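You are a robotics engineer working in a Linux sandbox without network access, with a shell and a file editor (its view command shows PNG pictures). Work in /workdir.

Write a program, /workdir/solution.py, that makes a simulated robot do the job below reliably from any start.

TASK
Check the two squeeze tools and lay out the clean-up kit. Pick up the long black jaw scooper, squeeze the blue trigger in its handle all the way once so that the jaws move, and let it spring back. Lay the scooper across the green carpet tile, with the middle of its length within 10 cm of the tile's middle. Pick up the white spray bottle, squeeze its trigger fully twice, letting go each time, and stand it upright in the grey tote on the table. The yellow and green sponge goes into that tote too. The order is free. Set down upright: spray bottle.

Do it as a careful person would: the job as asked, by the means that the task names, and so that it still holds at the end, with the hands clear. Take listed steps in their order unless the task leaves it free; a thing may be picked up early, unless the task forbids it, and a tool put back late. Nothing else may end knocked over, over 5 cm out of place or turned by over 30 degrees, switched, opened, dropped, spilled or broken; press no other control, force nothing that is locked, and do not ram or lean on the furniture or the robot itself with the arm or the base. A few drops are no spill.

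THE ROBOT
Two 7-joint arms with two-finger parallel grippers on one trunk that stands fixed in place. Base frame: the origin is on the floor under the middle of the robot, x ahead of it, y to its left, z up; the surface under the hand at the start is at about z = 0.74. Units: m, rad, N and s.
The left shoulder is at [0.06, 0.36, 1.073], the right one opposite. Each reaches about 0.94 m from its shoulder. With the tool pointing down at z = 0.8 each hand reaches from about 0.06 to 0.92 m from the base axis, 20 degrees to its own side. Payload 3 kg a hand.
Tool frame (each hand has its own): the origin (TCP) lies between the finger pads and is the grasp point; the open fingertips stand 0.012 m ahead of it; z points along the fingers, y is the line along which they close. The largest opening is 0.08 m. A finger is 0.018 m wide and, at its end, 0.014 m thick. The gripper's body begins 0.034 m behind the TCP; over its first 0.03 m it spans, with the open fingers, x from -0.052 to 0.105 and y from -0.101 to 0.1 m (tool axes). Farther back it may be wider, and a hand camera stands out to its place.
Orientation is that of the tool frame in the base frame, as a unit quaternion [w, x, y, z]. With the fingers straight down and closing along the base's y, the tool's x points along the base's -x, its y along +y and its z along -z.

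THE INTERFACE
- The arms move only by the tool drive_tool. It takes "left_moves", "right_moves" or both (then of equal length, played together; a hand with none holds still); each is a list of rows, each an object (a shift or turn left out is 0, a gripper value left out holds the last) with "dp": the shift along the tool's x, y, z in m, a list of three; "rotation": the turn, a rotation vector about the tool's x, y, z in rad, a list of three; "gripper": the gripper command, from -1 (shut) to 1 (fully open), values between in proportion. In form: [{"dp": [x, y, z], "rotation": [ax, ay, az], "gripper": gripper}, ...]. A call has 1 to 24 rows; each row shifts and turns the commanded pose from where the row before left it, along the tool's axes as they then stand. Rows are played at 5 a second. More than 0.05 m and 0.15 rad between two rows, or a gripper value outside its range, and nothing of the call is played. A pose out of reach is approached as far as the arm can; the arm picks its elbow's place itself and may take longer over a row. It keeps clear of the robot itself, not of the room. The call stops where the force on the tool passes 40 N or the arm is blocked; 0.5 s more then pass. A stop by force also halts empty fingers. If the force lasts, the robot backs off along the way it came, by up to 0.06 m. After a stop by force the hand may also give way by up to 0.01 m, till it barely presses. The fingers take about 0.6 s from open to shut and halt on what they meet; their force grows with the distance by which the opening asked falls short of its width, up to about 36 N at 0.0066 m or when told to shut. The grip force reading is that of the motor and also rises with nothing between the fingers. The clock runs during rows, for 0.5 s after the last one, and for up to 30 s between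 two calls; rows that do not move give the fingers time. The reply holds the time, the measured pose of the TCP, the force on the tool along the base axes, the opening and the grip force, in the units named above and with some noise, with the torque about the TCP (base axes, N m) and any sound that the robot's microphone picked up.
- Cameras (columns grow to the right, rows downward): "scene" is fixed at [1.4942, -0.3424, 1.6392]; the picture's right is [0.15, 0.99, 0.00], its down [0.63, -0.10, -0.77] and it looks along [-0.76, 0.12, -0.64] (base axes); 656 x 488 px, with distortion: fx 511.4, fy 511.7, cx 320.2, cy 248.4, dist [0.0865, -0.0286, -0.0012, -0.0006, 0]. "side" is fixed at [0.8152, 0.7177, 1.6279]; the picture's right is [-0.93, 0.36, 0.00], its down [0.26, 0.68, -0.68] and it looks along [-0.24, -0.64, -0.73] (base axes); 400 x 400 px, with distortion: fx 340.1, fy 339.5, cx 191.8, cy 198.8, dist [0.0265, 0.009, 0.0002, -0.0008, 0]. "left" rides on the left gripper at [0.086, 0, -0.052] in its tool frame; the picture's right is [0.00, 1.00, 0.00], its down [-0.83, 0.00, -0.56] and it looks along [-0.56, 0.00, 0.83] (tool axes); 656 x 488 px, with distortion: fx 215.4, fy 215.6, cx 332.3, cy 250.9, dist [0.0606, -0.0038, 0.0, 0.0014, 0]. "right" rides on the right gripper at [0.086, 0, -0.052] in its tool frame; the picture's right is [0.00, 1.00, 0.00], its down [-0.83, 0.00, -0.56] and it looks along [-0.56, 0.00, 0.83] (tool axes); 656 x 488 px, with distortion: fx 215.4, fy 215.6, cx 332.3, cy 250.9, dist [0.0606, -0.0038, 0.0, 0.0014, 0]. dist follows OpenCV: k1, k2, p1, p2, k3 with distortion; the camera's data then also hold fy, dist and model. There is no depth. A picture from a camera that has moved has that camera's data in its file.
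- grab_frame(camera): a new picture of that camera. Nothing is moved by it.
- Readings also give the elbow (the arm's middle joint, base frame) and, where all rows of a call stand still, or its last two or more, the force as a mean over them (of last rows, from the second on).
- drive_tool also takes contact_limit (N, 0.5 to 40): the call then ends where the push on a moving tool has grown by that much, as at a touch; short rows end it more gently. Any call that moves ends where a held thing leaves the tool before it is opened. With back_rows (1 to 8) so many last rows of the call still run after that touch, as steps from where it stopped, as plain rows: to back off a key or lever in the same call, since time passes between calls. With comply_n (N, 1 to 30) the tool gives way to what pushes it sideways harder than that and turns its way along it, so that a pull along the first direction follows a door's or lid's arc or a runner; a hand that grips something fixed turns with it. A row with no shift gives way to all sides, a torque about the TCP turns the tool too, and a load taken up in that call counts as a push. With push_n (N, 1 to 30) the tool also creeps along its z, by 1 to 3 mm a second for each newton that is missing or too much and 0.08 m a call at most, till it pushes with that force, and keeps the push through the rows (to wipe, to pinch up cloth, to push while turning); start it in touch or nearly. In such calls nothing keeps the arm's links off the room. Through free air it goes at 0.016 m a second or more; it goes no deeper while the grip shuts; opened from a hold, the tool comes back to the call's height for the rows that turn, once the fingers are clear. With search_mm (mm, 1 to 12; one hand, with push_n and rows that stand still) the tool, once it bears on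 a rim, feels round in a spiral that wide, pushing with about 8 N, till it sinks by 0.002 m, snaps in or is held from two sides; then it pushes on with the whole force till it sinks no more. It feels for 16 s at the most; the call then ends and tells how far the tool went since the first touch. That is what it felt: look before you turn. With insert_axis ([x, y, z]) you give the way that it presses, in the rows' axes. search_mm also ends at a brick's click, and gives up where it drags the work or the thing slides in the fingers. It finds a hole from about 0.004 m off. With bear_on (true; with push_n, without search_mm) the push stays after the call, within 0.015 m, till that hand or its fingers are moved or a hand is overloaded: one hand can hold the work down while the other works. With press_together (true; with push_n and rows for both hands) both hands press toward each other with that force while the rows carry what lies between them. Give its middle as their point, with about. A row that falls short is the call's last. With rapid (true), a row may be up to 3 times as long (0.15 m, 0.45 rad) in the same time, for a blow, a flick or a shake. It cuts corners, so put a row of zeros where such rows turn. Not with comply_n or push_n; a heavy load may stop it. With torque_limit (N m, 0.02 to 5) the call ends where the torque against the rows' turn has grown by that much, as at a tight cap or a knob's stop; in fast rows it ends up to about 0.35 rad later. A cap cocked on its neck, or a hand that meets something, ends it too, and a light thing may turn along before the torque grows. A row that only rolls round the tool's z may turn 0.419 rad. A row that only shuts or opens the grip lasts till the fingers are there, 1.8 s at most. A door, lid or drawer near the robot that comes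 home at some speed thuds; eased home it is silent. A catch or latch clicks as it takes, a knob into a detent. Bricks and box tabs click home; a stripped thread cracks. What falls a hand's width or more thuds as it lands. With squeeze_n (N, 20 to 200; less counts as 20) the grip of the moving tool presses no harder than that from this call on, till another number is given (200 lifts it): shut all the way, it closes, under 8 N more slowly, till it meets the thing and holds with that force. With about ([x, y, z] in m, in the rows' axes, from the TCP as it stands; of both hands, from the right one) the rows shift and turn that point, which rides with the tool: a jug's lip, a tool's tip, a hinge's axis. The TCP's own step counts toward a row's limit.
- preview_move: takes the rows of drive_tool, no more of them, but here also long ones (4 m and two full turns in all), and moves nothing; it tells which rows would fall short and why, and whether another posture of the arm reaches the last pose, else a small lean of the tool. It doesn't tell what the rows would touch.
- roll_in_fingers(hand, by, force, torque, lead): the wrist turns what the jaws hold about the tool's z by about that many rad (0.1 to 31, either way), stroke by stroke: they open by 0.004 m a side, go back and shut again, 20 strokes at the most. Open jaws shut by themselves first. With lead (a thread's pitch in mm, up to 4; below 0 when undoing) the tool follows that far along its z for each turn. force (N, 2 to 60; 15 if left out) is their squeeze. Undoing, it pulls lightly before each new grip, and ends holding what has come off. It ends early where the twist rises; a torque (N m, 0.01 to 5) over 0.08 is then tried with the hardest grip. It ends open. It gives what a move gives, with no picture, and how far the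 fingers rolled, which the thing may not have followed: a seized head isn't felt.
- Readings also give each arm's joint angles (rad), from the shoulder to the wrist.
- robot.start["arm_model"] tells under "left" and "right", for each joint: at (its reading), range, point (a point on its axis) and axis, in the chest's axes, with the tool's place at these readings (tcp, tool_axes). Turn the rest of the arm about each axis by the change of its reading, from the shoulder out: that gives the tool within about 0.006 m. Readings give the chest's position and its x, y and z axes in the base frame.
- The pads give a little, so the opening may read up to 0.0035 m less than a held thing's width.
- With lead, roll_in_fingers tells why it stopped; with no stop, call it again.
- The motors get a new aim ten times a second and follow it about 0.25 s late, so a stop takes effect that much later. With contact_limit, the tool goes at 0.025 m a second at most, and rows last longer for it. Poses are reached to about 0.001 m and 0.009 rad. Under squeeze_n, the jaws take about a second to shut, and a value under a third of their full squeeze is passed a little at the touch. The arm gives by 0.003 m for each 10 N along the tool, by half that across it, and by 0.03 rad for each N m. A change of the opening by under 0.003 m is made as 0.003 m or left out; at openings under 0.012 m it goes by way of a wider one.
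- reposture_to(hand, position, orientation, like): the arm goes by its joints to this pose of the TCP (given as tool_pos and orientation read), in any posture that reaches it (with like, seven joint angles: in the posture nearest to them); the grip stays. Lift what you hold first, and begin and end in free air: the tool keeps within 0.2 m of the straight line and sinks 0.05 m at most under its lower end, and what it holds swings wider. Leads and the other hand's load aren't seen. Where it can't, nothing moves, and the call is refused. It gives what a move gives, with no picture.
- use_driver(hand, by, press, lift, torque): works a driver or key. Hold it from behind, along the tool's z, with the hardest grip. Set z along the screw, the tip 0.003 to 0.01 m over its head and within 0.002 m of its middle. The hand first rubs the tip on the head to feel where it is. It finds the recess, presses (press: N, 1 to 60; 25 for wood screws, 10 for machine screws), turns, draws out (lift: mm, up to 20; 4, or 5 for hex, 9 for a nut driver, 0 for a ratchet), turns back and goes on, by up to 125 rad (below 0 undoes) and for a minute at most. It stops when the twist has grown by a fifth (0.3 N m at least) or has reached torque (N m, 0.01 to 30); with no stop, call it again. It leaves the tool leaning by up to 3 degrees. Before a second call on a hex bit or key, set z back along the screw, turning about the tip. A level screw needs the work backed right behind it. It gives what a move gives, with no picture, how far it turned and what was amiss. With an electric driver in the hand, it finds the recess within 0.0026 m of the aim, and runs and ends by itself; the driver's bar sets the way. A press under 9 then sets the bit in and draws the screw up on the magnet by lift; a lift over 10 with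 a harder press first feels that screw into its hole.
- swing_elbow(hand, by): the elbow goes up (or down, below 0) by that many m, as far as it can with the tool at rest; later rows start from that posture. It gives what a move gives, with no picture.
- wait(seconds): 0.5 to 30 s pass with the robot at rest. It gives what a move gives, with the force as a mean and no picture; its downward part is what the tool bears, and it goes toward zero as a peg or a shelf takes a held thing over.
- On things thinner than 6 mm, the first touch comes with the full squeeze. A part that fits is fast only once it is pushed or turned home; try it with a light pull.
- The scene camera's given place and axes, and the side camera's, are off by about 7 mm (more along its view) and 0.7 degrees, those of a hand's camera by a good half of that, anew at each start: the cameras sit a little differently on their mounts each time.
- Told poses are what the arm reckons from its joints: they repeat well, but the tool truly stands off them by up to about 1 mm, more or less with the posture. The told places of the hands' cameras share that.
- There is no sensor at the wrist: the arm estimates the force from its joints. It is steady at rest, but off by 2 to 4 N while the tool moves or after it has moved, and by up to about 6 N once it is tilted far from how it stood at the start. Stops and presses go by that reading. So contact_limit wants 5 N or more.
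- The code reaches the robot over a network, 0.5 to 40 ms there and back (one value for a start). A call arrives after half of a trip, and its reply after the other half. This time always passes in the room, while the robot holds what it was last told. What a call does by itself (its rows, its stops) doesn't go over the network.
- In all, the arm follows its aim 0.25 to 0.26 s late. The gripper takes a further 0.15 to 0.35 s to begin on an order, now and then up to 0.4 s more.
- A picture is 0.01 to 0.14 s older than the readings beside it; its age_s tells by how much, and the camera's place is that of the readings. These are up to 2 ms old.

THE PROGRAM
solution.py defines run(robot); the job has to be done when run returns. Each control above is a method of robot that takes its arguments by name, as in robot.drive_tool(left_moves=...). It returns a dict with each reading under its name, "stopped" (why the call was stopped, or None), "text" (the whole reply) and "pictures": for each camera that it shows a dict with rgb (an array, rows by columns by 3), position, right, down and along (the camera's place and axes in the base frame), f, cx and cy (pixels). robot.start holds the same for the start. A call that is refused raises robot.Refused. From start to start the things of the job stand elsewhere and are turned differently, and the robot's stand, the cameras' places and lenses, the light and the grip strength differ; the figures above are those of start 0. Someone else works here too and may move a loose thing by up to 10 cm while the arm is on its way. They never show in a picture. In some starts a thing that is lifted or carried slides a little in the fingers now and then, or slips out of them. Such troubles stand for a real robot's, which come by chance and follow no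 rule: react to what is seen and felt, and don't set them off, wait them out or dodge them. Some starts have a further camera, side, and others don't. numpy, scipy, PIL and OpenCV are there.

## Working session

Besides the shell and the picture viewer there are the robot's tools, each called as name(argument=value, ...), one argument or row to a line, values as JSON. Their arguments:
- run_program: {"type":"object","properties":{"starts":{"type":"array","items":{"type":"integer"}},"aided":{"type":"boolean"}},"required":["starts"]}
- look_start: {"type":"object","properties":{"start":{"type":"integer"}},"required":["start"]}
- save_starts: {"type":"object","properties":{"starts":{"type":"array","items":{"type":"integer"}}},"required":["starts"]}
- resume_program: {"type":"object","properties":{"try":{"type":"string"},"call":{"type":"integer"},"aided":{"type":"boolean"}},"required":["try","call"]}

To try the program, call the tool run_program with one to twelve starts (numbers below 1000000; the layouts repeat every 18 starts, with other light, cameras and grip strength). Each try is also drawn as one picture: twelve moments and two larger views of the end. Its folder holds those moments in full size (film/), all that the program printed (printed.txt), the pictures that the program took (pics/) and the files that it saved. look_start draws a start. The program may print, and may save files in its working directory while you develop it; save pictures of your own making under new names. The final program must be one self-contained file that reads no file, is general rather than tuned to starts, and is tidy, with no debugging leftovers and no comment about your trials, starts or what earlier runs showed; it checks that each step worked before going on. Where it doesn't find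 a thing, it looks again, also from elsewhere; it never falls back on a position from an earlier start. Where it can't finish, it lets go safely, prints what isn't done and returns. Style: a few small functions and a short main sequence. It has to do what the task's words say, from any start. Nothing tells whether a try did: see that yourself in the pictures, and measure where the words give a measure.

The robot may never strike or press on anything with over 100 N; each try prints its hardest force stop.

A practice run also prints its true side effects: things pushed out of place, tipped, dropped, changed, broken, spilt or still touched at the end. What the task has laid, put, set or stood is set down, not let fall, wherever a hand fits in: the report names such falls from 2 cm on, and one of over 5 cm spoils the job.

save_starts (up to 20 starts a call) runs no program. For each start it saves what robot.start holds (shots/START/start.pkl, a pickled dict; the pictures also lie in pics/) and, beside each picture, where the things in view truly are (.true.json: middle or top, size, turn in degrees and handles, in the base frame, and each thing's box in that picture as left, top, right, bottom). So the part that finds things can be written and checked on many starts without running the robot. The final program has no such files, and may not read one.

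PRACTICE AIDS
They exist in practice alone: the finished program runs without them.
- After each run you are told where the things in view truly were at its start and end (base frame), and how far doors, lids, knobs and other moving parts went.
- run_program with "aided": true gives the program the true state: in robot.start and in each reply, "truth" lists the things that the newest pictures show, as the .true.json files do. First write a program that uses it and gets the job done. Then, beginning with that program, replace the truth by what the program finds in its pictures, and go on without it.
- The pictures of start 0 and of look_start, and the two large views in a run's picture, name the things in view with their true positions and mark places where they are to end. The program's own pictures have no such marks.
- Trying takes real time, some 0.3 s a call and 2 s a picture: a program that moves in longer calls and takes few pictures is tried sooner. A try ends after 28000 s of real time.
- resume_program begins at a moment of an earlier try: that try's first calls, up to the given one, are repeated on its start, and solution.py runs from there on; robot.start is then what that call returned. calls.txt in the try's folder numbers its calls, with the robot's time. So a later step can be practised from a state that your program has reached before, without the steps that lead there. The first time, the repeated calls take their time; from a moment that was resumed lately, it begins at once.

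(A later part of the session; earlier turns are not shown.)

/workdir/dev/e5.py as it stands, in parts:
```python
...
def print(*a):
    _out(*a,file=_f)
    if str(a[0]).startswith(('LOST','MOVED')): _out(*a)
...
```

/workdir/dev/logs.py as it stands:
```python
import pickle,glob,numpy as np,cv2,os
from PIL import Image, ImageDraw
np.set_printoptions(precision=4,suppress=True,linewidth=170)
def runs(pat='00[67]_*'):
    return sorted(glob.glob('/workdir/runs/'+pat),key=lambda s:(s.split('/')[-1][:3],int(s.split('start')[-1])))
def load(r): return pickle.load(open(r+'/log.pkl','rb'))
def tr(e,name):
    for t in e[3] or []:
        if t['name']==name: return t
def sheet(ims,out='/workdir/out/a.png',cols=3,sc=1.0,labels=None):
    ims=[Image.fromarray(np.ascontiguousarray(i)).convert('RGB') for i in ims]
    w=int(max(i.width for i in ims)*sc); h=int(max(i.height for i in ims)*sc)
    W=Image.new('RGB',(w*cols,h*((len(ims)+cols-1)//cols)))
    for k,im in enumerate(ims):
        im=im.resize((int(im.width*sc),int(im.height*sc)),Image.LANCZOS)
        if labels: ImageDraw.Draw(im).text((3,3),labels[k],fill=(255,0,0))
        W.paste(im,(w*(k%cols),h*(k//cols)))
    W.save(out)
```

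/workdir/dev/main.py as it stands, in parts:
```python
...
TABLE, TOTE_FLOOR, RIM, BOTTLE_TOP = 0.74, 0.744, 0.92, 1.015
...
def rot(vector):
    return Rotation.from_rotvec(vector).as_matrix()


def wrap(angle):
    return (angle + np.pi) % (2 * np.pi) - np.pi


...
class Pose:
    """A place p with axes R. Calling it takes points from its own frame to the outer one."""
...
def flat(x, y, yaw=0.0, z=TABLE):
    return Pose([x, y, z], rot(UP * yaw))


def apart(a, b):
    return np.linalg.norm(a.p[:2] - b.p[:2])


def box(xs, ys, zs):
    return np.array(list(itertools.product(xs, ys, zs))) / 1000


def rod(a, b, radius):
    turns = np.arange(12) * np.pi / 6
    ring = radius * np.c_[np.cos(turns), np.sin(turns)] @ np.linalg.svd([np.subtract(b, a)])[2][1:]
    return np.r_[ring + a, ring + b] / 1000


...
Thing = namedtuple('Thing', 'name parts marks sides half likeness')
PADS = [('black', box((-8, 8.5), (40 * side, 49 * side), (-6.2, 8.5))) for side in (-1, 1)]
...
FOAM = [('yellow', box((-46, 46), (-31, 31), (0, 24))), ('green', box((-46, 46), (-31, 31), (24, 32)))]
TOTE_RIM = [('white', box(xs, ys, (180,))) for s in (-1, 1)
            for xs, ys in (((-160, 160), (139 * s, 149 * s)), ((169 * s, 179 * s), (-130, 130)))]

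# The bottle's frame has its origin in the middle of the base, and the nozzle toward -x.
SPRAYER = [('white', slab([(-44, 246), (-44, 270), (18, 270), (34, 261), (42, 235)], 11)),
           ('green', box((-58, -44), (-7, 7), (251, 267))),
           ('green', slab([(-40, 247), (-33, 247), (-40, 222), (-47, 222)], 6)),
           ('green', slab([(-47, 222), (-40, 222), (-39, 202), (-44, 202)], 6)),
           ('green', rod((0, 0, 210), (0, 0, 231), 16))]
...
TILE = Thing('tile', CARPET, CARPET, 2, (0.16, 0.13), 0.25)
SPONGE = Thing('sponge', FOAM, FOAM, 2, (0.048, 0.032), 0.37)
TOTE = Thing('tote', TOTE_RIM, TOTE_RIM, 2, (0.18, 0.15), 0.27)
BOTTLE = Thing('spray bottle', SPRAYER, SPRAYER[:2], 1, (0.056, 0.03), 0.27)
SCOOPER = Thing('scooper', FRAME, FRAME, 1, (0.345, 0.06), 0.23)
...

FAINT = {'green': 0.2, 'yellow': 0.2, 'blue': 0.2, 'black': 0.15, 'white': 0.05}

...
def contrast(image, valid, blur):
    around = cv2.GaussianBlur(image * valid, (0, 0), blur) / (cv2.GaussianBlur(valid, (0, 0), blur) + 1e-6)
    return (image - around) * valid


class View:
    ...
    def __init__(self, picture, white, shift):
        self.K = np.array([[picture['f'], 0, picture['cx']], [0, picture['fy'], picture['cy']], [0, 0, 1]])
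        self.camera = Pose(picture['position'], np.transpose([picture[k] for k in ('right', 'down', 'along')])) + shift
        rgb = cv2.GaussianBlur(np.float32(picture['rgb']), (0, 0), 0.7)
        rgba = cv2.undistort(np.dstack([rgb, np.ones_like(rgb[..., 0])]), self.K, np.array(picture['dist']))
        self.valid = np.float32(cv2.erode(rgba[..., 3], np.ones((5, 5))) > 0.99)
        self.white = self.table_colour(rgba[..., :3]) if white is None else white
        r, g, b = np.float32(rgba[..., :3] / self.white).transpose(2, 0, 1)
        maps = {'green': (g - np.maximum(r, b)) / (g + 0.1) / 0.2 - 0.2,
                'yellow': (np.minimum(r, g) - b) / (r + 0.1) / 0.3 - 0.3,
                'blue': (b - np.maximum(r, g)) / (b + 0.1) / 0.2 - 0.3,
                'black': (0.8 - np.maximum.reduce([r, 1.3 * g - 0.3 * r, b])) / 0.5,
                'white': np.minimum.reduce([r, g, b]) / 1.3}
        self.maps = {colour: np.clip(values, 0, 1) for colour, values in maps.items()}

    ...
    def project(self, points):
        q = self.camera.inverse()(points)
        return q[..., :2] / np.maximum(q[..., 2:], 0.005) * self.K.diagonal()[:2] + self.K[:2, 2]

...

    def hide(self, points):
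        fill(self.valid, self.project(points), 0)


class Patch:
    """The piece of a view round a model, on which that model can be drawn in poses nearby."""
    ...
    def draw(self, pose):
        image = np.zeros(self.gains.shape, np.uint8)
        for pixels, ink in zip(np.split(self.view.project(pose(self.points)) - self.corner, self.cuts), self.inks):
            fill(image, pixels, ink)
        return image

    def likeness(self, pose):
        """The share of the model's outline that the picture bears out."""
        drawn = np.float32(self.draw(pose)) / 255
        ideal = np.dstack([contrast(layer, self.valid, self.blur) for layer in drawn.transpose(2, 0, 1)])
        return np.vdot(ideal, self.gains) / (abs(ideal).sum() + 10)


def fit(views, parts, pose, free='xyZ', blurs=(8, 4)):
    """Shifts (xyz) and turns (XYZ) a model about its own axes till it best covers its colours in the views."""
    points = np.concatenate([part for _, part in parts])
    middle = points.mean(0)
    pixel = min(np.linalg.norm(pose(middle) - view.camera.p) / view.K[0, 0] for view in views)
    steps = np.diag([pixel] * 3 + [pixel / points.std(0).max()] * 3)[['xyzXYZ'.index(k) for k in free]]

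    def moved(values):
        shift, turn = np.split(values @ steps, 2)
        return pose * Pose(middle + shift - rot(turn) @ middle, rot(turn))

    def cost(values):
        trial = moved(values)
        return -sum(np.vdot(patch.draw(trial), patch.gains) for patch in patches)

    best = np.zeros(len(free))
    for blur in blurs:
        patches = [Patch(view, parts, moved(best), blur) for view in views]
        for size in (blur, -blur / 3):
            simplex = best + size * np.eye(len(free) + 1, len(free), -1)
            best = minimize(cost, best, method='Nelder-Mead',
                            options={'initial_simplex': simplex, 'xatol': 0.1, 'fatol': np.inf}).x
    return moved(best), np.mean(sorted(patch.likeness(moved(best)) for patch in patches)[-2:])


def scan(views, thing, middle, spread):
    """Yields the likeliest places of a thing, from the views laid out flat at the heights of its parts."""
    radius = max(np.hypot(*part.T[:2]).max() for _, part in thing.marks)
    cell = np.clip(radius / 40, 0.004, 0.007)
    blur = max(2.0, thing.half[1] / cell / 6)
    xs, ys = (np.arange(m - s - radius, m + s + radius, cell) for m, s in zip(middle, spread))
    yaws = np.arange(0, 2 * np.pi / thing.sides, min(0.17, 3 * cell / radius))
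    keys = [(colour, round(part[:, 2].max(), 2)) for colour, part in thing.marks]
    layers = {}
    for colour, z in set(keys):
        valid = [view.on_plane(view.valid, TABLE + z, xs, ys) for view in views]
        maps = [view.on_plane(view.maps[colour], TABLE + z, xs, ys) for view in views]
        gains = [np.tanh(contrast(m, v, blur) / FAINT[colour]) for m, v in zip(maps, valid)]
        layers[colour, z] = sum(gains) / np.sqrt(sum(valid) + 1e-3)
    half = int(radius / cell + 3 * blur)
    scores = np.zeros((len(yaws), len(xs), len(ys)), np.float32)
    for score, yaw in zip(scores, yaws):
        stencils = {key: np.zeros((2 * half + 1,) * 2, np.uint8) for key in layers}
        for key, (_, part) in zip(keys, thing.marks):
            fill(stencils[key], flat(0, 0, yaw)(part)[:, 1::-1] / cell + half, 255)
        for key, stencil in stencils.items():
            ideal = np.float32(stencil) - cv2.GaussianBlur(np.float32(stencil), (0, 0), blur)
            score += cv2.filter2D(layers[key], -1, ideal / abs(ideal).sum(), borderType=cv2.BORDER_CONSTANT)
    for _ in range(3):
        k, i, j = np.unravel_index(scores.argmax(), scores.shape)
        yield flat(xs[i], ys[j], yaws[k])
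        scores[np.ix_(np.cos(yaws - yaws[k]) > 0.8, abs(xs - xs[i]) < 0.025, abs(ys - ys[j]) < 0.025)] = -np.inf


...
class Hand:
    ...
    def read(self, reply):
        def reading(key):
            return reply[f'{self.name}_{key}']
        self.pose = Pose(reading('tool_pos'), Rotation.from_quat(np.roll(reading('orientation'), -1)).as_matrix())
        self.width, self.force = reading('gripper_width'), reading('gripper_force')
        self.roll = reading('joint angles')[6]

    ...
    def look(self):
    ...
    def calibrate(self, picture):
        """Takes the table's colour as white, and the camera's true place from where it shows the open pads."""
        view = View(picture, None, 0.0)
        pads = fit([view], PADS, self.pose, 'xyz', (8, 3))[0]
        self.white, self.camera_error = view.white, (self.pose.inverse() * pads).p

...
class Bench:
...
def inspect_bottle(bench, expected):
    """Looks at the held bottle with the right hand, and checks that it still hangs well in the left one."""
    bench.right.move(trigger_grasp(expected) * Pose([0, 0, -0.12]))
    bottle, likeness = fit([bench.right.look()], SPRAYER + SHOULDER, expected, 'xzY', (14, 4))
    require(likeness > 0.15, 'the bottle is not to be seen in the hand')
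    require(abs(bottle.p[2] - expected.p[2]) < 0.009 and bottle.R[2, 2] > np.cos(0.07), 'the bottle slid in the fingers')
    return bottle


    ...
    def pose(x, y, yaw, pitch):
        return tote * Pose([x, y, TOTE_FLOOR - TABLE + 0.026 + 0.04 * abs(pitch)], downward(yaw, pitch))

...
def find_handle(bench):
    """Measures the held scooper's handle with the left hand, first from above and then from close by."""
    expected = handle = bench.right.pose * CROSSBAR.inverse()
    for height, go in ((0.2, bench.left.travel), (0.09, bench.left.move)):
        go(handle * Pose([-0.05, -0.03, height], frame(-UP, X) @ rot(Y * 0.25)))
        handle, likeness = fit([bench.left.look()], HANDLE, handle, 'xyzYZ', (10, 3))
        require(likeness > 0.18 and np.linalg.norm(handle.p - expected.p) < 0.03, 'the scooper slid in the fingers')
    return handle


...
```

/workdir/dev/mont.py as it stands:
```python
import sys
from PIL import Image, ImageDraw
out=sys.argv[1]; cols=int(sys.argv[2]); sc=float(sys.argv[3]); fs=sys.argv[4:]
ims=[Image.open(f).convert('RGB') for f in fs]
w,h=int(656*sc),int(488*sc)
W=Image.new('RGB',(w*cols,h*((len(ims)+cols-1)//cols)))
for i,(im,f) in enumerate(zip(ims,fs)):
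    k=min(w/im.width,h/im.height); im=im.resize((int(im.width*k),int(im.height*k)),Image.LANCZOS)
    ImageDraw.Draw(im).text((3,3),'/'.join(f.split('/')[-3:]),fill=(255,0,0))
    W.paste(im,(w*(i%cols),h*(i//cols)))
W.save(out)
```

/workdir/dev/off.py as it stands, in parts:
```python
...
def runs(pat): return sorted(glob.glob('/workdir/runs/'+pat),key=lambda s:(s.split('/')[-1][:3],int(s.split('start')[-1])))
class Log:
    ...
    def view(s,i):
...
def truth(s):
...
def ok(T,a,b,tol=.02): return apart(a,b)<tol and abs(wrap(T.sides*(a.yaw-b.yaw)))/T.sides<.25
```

View /workdir/out/a.png

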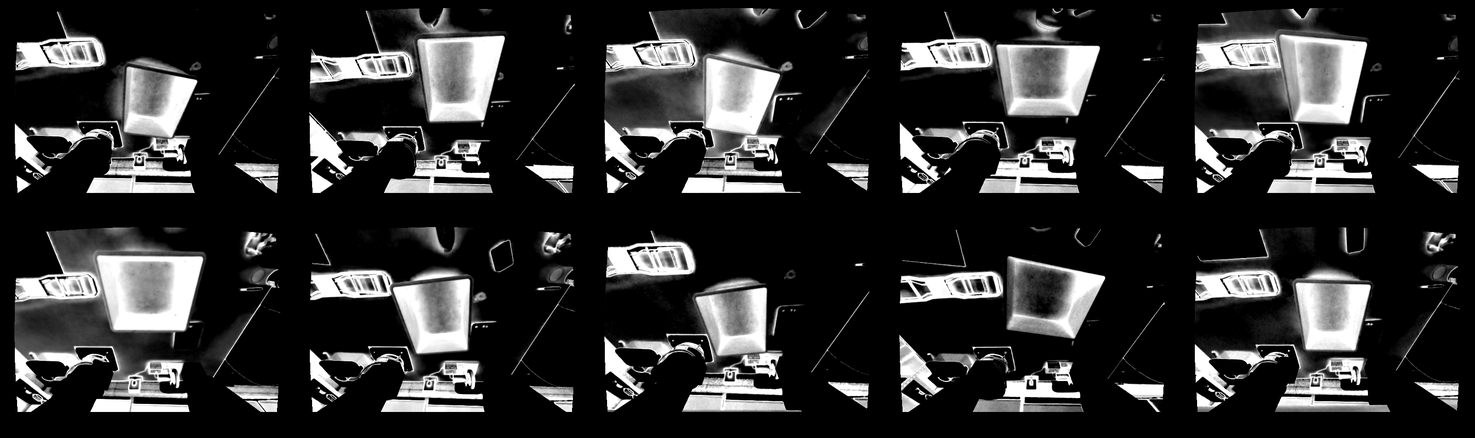

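```bash
cd /workdir/dev && cp main.py main_v1.py && python - <<'E'
p='main.py'; s=open(p).read()
def rep(a,b):
    global s
    assert s.count(a)==1,(a,s.count(a)); s=s.replace(a,b)
rep('''TOTE_RIM = [('white', box(xs, ys, (180,))) for s in (-1, 1)
            for xs, ys in (((-160, 160), (139 * s, 149 * s)), ((169 * s, 179 * s), (-130, 130)))]
''','''TUB = [('grey', np.r_[box((-164, 164), (-134, 134), (0,)), box((-168, 168), (-138, 138), (180,))])]
LIP = [('white', box(xs, ys, (180,))) for s in (-1, 1)
       for xs, ys in (((-170, 170), (139 * s, 149 * s)), ((169 * s, 179 * s), (-140, 140)))]
''')
rep("Thing('sponge', FOAM, FOAM,","Thing('sponge', FOAM, FOAM[1:],")
rep("Thing('tote', TOTE_RIM, TOTE_RIM,","Thing('tote', TUB + LIP, TUB,")
rep("'black': 0.15, 'white': 0.05}","'black': 0.15, 'grey': 0.15, 'white': 0.05}")
rep('''        maps = {'green\'''','''        low, high = np.minimum.reduce([r, g, b]), np.maximum.reduce([r, g, b])
        maps = {'green\'''')
rep('''                'white': np.minimum.reduce([r, g, b]) / 1.3}''','''                'grey': np.minimum.reduce([(0.95 - low) / 0.45, (low - 0.15) / 0.12, 10 * low / (high + 0.01) - 7.3]),
                'white': low / 1.3}''')
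rep('''    def hide(self, points):''','''    def sight(self, points):
        """How well the view shows these points: the more of them and the nearer, the better."""
        seen = cv2.remap(self.valid, np.float32(self.project(points[None])), None, cv2.INTER_NEAREST).mean()
        return seen ** 2 / np.linalg.norm(points.mean(0) - self.camera.p)

    def hide(self, points):''')
a=s.index('    def likeness(self, pose)'); b=s.index('def scan(')
s=s[:a]+'''    def likeness(self, pose):
        """The share of the model's outline that the picture bears out, with most weight on the worst colour."""
        drawn = np.float32(self.draw(pose)) / 255
        ideal = np.dstack([contrast(layer, self.valid, self.blur) for layer in drawn.transpose(2, 0, 1)])
        found, sought = (ideal * self.gains).sum((0, 1)), abs(ideal).sum((0, 1))
        whole = found.sum() / (sought.sum() + 10)
        self.info = np.r_[whole, found / (sought + 1e-3), sought]
        return (whole + ((found + 10 * whole) / (sought + 10)).min()) / 2


def fit(view, parts, pose, free='xyZ', blurs=(8, 4)):
    """Shifts (xyz) and turns (XYZ) a model about its own axes till it best covers its colours in the view."""
    points = np.concatenate([part for _, part in parts])
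    middle = points.mean(0)
    pixel = np.linalg.norm(pose(middle) - view.camera.p) / view.K[0, 0]
    steps = np.diag([pixel] * 3 + [pixel / points.std(0).max()] * 3)[['xyzXYZ'.index(k) for k in free]]

    def moved(values):
        shift, turn = np.split(values @ steps, 2)
        return pose * Pose(middle + shift - rot(turn) @ middle, rot(turn))

    def cost(values):
        return -np.vdot(patch.draw(moved(values)), patch.gains)

    best = np.zeros(len(free))
    for blur in blurs:
        patch = Patch(view, parts, moved(best), blur)
        for size in (blur, -blur / 3):
            simplex = best + size * np.eye(len(free) + 1, len(free), -1)
            best = minimize(cost, best, method='Nelder-Mead',
                            options={'initial_simplex': simplex, 'xatol': 0.1, 'fatol': np.inf}).x
    q = patch.likeness(moved(best)); fit.info = patch.info
    return moved(best), q


'''+s[b:]
rep('''        layers[colour, z] = sum(gains) / np.sqrt(sum(valid) + 1e-3)
''','''        near = [(0.4 / np.hypot(np.hypot(xs[:, None] - x, ys - y), h - TABLE - z)) ** 2
                for x, y, h in (view.camera.p for view in views)]
        layers[colour, z] = np.float32(np.multiply(near, gains).sum(0) / (np.multiply(near, valid).sum(0) + 0.2))
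''')
rep("    for _ in range(3):\n        k, i, j","    for _ in range(4):\n        k, i, j")
rep("fit([view], PADS","fit(view, PADS")
rep("fit([bench.right.look()], ","fit(bench.right.look(), ")
rep("fit([bench.left.look()], ","fit(bench.left.look(), ")
open(p,'w').write(s)
E
cat > t_find.py <<'E'
from off import *
import time
ALL=(TOTE,TILE,SCOOPER,SPONGE,BOTTLE)
def cands(V,T,near=None):
    G=list(scan(V,T,(0.6,-0.1),(0.42,0.68)) if near is None else scan(V,T,near.p,(.12,.12)))
    pts=np.concatenate([p for _,p in T.parts]); out=[]
    for g in G:
        R=sorted(V,key=lambda v:-v.sight(g(pts)))[:3]; F=[]
        for v in R:
            p,q=fit(v,T.parts,g,blurs=(7,) if T in (TILE,TOTE) else (4,)); F.append((p,q,fit.info,v.sight(g(pts))))
        out.append((g,F))
    return out
def job(x):
    r,ids=x; a=Log(r); t=truth(a.start); V=[a.view(i) for i in ids]
    return r,{T.name:cands(V,T) for T in ALL}
if __name__=='__main__':
    from multiprocessing import Pool
    J=[(r,(0,4,3,9,10,11)) for r in runs('010*')]+[(r,(0,1,2,3)) for r in runs('00[89]*')]
    cv2.setNumThreads(1); t=time.time()
    pickle.dump(Pool(2).map(job,J),open('/workdir/out/cands.pkl','wb')); print(time.time()-t)
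E
cat > t_find2.py <<'E'
from off import *
D=pickle.load(open('/workdir/out/cands.pkl','rb'))
for T in (TOTE,TILE,SCOOPER,SPONGE,BOTTLE):
    rk,tq,fq,te=[],[],[],[]
    for r,c in D:
        t=truth(int(r.split('start')[-1]))[T.name]; good=[k for k,(g,F) in enumerate(c[T.name]) if ok(T,max(F,key=lambda f:f[1])[0],t)]
        sc=lambda F: np.mean(sorted(f[1] for f in F)[-2:])
        rk.append(good[0] if good else -1); tq.append(max([sc(c[T.name][k][1]) for k in good],default=0)); fq.append(max([sc(F) for k,(g,F) in enumerate(c[T.name]) if k not in good],default=0))
        te.append(round(1000*apart(c[T.name][good[0]][1][0][0],t)) if good else -1)
    print(T.name,'rank',*rk); print('  true ',*(np.array(tq)*100).round().astype(int)); print('  false',*(np.array(fq)*100).round().astype(int)); print('  err  ',*te)
E
python t_find.py && python t_find2.py
```

```text
62.43104839324951
tote rank 0 0 0 0 0 0 0 0 0 0 1 0 -1 -1 0 0 0 -1 0 0 0 0 0 0
  true  50 51 49 46 49 48 51 51 51 47 52 46 0 0 52 47 49 0 48 46 53 50 48 50
  false 33 29 29 20 28 23 18 37 31 14 20 9 19 11 19 26 15 19 20 23 31 17 17 18
  err   2 1 1 3 3 3 5 1 4 1 2 6 -1 -1 2 1 1 -1 3 3 1 77 1 2
tile rank 0 0 0 0 0 0 0 0 0 0 0 0 0 0 0 0 0 0 0 0 0 0 0 0
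  true  61 55 55 59 62 56 64 51 64 61 64 53 48 58 52 55 55 49 60 54 57 61 60 48
  false 35 36 35 35 34 36 36 34 34 34 34 33 33 33 33 34 33 34 33 33 34 32 34 33
  err   6 4 1 2 3 4 4 4 3 1 4 2 2 6 0 6 3 4 4 4 3 6 3 7
scooper rank 0 0 0 0 0 0 0 0 0 0 0 0 0 0 0 0 0 0 0 0 0 0 0 0
  true  46 49 46 47 47 47 50 41 49 46 51 45 43 45 45 50 47 49 48 50 50 49 50 46
  false 14 22 16 15 17 14 16 13 17 16 18 15 13 15 13 14 15 13 18 14 15 17 15 15
  err   2 5 5 1 3 2 7 4 2 5 2 1 5 5 1 6 5 3 4 6 5 8 4 7
sponge rank 0 0 0 0 0 0 0 0 0 0 0 0 0 0 0 0 0 0 0 0 0 0 0 0
  true  53 54 42 47 55 54 55 50 42 52 45 56 49 51 53 50 49 50 56 45 43 50 53 36
  false 25 23 24 23 26 28 14 30 20 27 15 21 28 22 21 31 32 26 21 21 24 20 25 19
  err   4 2 2 4 3 3 7 2 3 2 3 2 1 4 0 1 2 5 1 3 3 3 1 4
spray bottle rank 0 0 0 0 0 0 0 0 0 0 0 0 0 0 0 0 0 0 0 1 0 0 -1 0
  true  51 46 36 47 48 52 35 65 45 55 43 47 61 57 37 56 40 58 46 52 43 56 0 60
  false 32 20 28 10 18 26 12 27 15 29 16 26 33 20 30 34 24 26 18 28 27 27 32 38
  err   3 1 4 4 3 3 6 1 4 3 4 5 2 4 4 1 1 5 3 4 5 3 -1 5
```

```bash
cd /workdir/dev && cat > t_bs.py <<'E'
from off import *
import inspect
src=inspect.getsource(m.scan).replace('range(4)','range(12)').replace('yield flat(xs[i], ys[j], yaws[k])','yield flat(xs[i], ys[j], yaws[k]), scores.max()'); exec(src)
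variants={'head':SPRAYER[:2],'+collar':SPRAYER[:2]+SPRAYER[4:],'all':SPRAYER,'green':SPRAYER[1:],'n+c':[SPRAYER[1],SPRAYER[4]]}
def job(x):
    r,ids=x; a=Log(r); t=truth(a.start)[BOTTLE.name]; V=[a.view(i) for i in ids]; o={}
    for k,marks in variants.items():
        C=list(scan(V,BOTTLE._replace(marks=marks),(0.6,-0.1),(0.42,0.68)))
        g=[i for i,(p,s) in enumerate(C) if apart(p,t)<.012 and abs(wrap(p.yaw-t.yaw))<.3]
        o[k]=(g[0],C[g[0]][1]/max(s for p,s in C if apart(p,t)>.03 or abs(wrap(p.yaw-t.yaw))>.8)) if g else (-1,0)
    return o
if __name__=='__main__':
    from multiprocessing import Pool
    J=[(r,(0,4,3,9,10,11)) for r in runs('010*')]+[(r,(0,1,2,3)) for r in runs('00[89]*')]
    cv2.setNumThreads(1); R=Pool(2).map(job,J)
    for k in variants: print('%8s'%k,*['%d:%.1f'%o[k] for o in R])
E
python t_bs.py
```

```text
    head 0:1.4 0:1.3 0:1.1 0:1.5 0:1.5 0:1.5 0:1.4 0:1.4 0:1.1 0:1.4 0:1.3 0:1.1 0:1.3 0:1.5 0:1.1 0:1.4 0:1.0 0:1.3 0:1.3 1:0.8 0:1.3 0:1.6 6:0.9 0:1.1
 +collar 0:1.4 0:1.3 0:1.3 0:1.6 0:1.5 0:1.6 0:1.4 0:1.6 0:1.1 0:1.3 0:1.3 0:1.1 0:1.5 0:1.6 0:1.3 0:1.6 0:1.3 0:1.4 0:1.2 1:0.9 0:1.3 0:1.5 0:1.1 0:1.2
     all 0:1.1 2:0.9 1:1.0 0:1.6 0:1.1 0:1.4 0:1.3 0:1.4 0:1.1 0:1.2 0:1.2 0:1.3 0:1.3 0:1.4 4:0.8 0:1.6 0:1.2 0:1.4 0:1.1 -1:0.0 3:0.9 0:1.2 -1:0.0 0:1.4
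   green -1:0.0 -1:0.0 -1:0.0 -1:0.0 -1:0.0 0:1.0 -1:0.0 4:0.9 7:0.8 -1:0.0 -1:0.0 -1:0.0 1:0.9 0:1.1 -1:0.0 0:1.1 3:0.8 -1:0.0 1:0.9 -1:0.0 -1:0.0 -1:0.0 -1:0.0 3:0.9
     n+c 0:1.1 -1:0.0 -1:0.0 5:0.9 -1:0.0 2:1.0 -1:0.0 0:1.0 -1:0.0 -1:0.0 -1:0.0 -1:0.0 1:1.0 0:1.1 -1:0.0 1:1.0 -1:0.0 -1:0.0 -1:0.0 -1:0.0 -1:0.0 -1:0.0 -1:0.0 -1:0.0
```

```bash
cd /workdir/dev && cat > t_bs.py <<'E'
from off import *
import inspect
src=inspect.getsource(m.scan).replace('range(4)','range(12)').replace('yield flat(xs[i], ys[j], yaws[k])','yield flat(xs[i], ys[j], yaws[k]), scores.max()')
src=src.replace('''        for key, stencil in stencils.items():''','''        S = []
        for key, stencil in stencils.items():''').replace("score += cv2.filter2D(layers[key], -1, ideal / abs(ideal).sum(), borderType=cv2.BORDER_CONSTANT)","S.append(cv2.filter2D(layers[key], -1, ideal / abs(ideal).sum(), borderType=cv2.BORDER_CONSTANT))\n        score += MODE[0](np.array(S))").replace("max(2.0, ","max(MODE[1], ")
exec(src); MODE=[None,2]
H=SPRAYER[:2]; HC=H+SPRAYER[4:]
variants={'min':(H,lambda S:S.min(0),2),'min3':(H,lambda S:S.min(0),3),'sum3':(H,lambda S:S.sum(0),3),'c3':(HC,lambda S:S.sum(0),3),'c+min':(HC,lambda S:S.sum(0)+2*S[:2].min(0),2),'c+min3':(HC,lambda S:S.sum(0)+2*S[:2].min(0),3),'c4':(HC,lambda S:S.sum(0),4.5)}
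def job(x):
    r,ids=x; a=Log(r); t=truth(a.start)[BOTTLE.name]; V=[a.view(i) for i in ids]; o={}
    for k,(marks,*mode) in variants.items():
        MODE[:]=mode
        C=list(scan(V,BOTTLE._replace(marks=marks),(0.6,-0.1),(0.42,0.68)))
        g=[i for i,(p,s) in enumerate(C) if apart(p,t)<.012 and abs(wrap(p.yaw-t.yaw))<.3]
        o[k]=(g[0],C[g[0]][1]/max(s for p,s in C if apart(p,t)>.03 or abs(wrap(p.yaw-t.yaw))>.8)) if g else (-1,0)
    return o
if __name__=='__main__':
    from multiprocessing import Pool
    J=[(r,(0,4,3,9,10,11)) for r in runs('010*')]+[(r,(0,1,2,3)) for r in runs('00[89]*')]
    cv2.setNumThreads(1); R=Pool(2).map(job,J)
    for k in variants: print('%8s'%k,*['%d:%.1f'%o[k] for o in R])
E
python t_bs.py
```

```text
     min 0:2.0 0:1.4 0:1.4 0:1.9 0:1.4 0:1.6 0:1.5 0:2.0 0:1.3 0:1.4 0:1.3 0:1.1 0:1.5 0:1.8 0:1.5 0:1.8 0:1.3 0:1.8 0:1.6 1:0.8 0:1.4 0:1.7 0:1.5 0:1.4
    min3 0:2.2 0:1.1 0:1.5 0:1.9 0:1.5 0:1.9 0:1.1 0:1.9 0:1.2 0:1.6 0:1.2 0:1.1 0:1.4 0:1.7 0:1.2 0:1.6 0:1.4 0:1.3 0:1.6 1:0.8 0:1.2 0:1.3 0:1.2 0:1.2
    sum3 0:1.5 0:1.1 0:1.2 0:1.5 0:1.3 0:1.6 0:1.1 0:1.6 0:1.0 0:1.4 0:1.1 0:1.2 0:1.4 0:1.6 0:1.1 0:1.5 0:1.2 0:1.2 0:1.3 1:0.9 0:1.2 0:1.4 0:1.1 0:1.2
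      c3 0:1.5 0:1.2 0:1.2 0:1.4 0:1.3 0:1.6 0:1.1 0:1.6 1:1.0 0:1.4 0:1.2 0:1.1 0:1.5 0:1.7 0:1.1 0:1.6 0:1.3 0:1.2 0:1.2 1:1.0 0:1.3 0:1.3 1:1.0 0:1.3
   c+min 0:1.4 0:1.2 0:1.2 0:1.4 0:1.4 0:1.4 0:1.2 0:1.4 0:1.0 0:1.3 0:1.0 1:1.0 0:1.5 0:1.5 0:1.0 0:1.2 0:1.0 0:1.3 1:0.9 2:0.9 0:1.3 0:1.2 5:0.8 0:1.4
  c+min3 0:1.4 0:1.1 0:1.0 0:1.1 0:1.2 0:1.2 2:1.0 0:1.5 -1:0.0 0:1.4 5:0.9 -1:0.0 0:1.3 0:1.5 -1:0.0 2:0.9 2:0.9 3:0.9 3:0.8 -1:0.0 0:1.0 2:0.9 -1:0.0 0:1.1
      c4 0:1.6 2:1.0 0:1.0 0:1.1 0:1.3 0:1.4 0:1.0 0:1.5 -1:0.0 0:1.4 0:1.1 0:1.0 0:1.4 0:1.7 1:1.0 0:1.4 0:1.2 0:1.0 3:1.0 0:1.0 0:1.2 0:1.1 2:0.9 0:1.2
```

```bash
cd /workdir
python dev/mont.py out/a.png 5 0.42 $(for r in runs/008_start* runs/009_start*; do ls $r/film/09_*; done)
```

```text
(no output)
```

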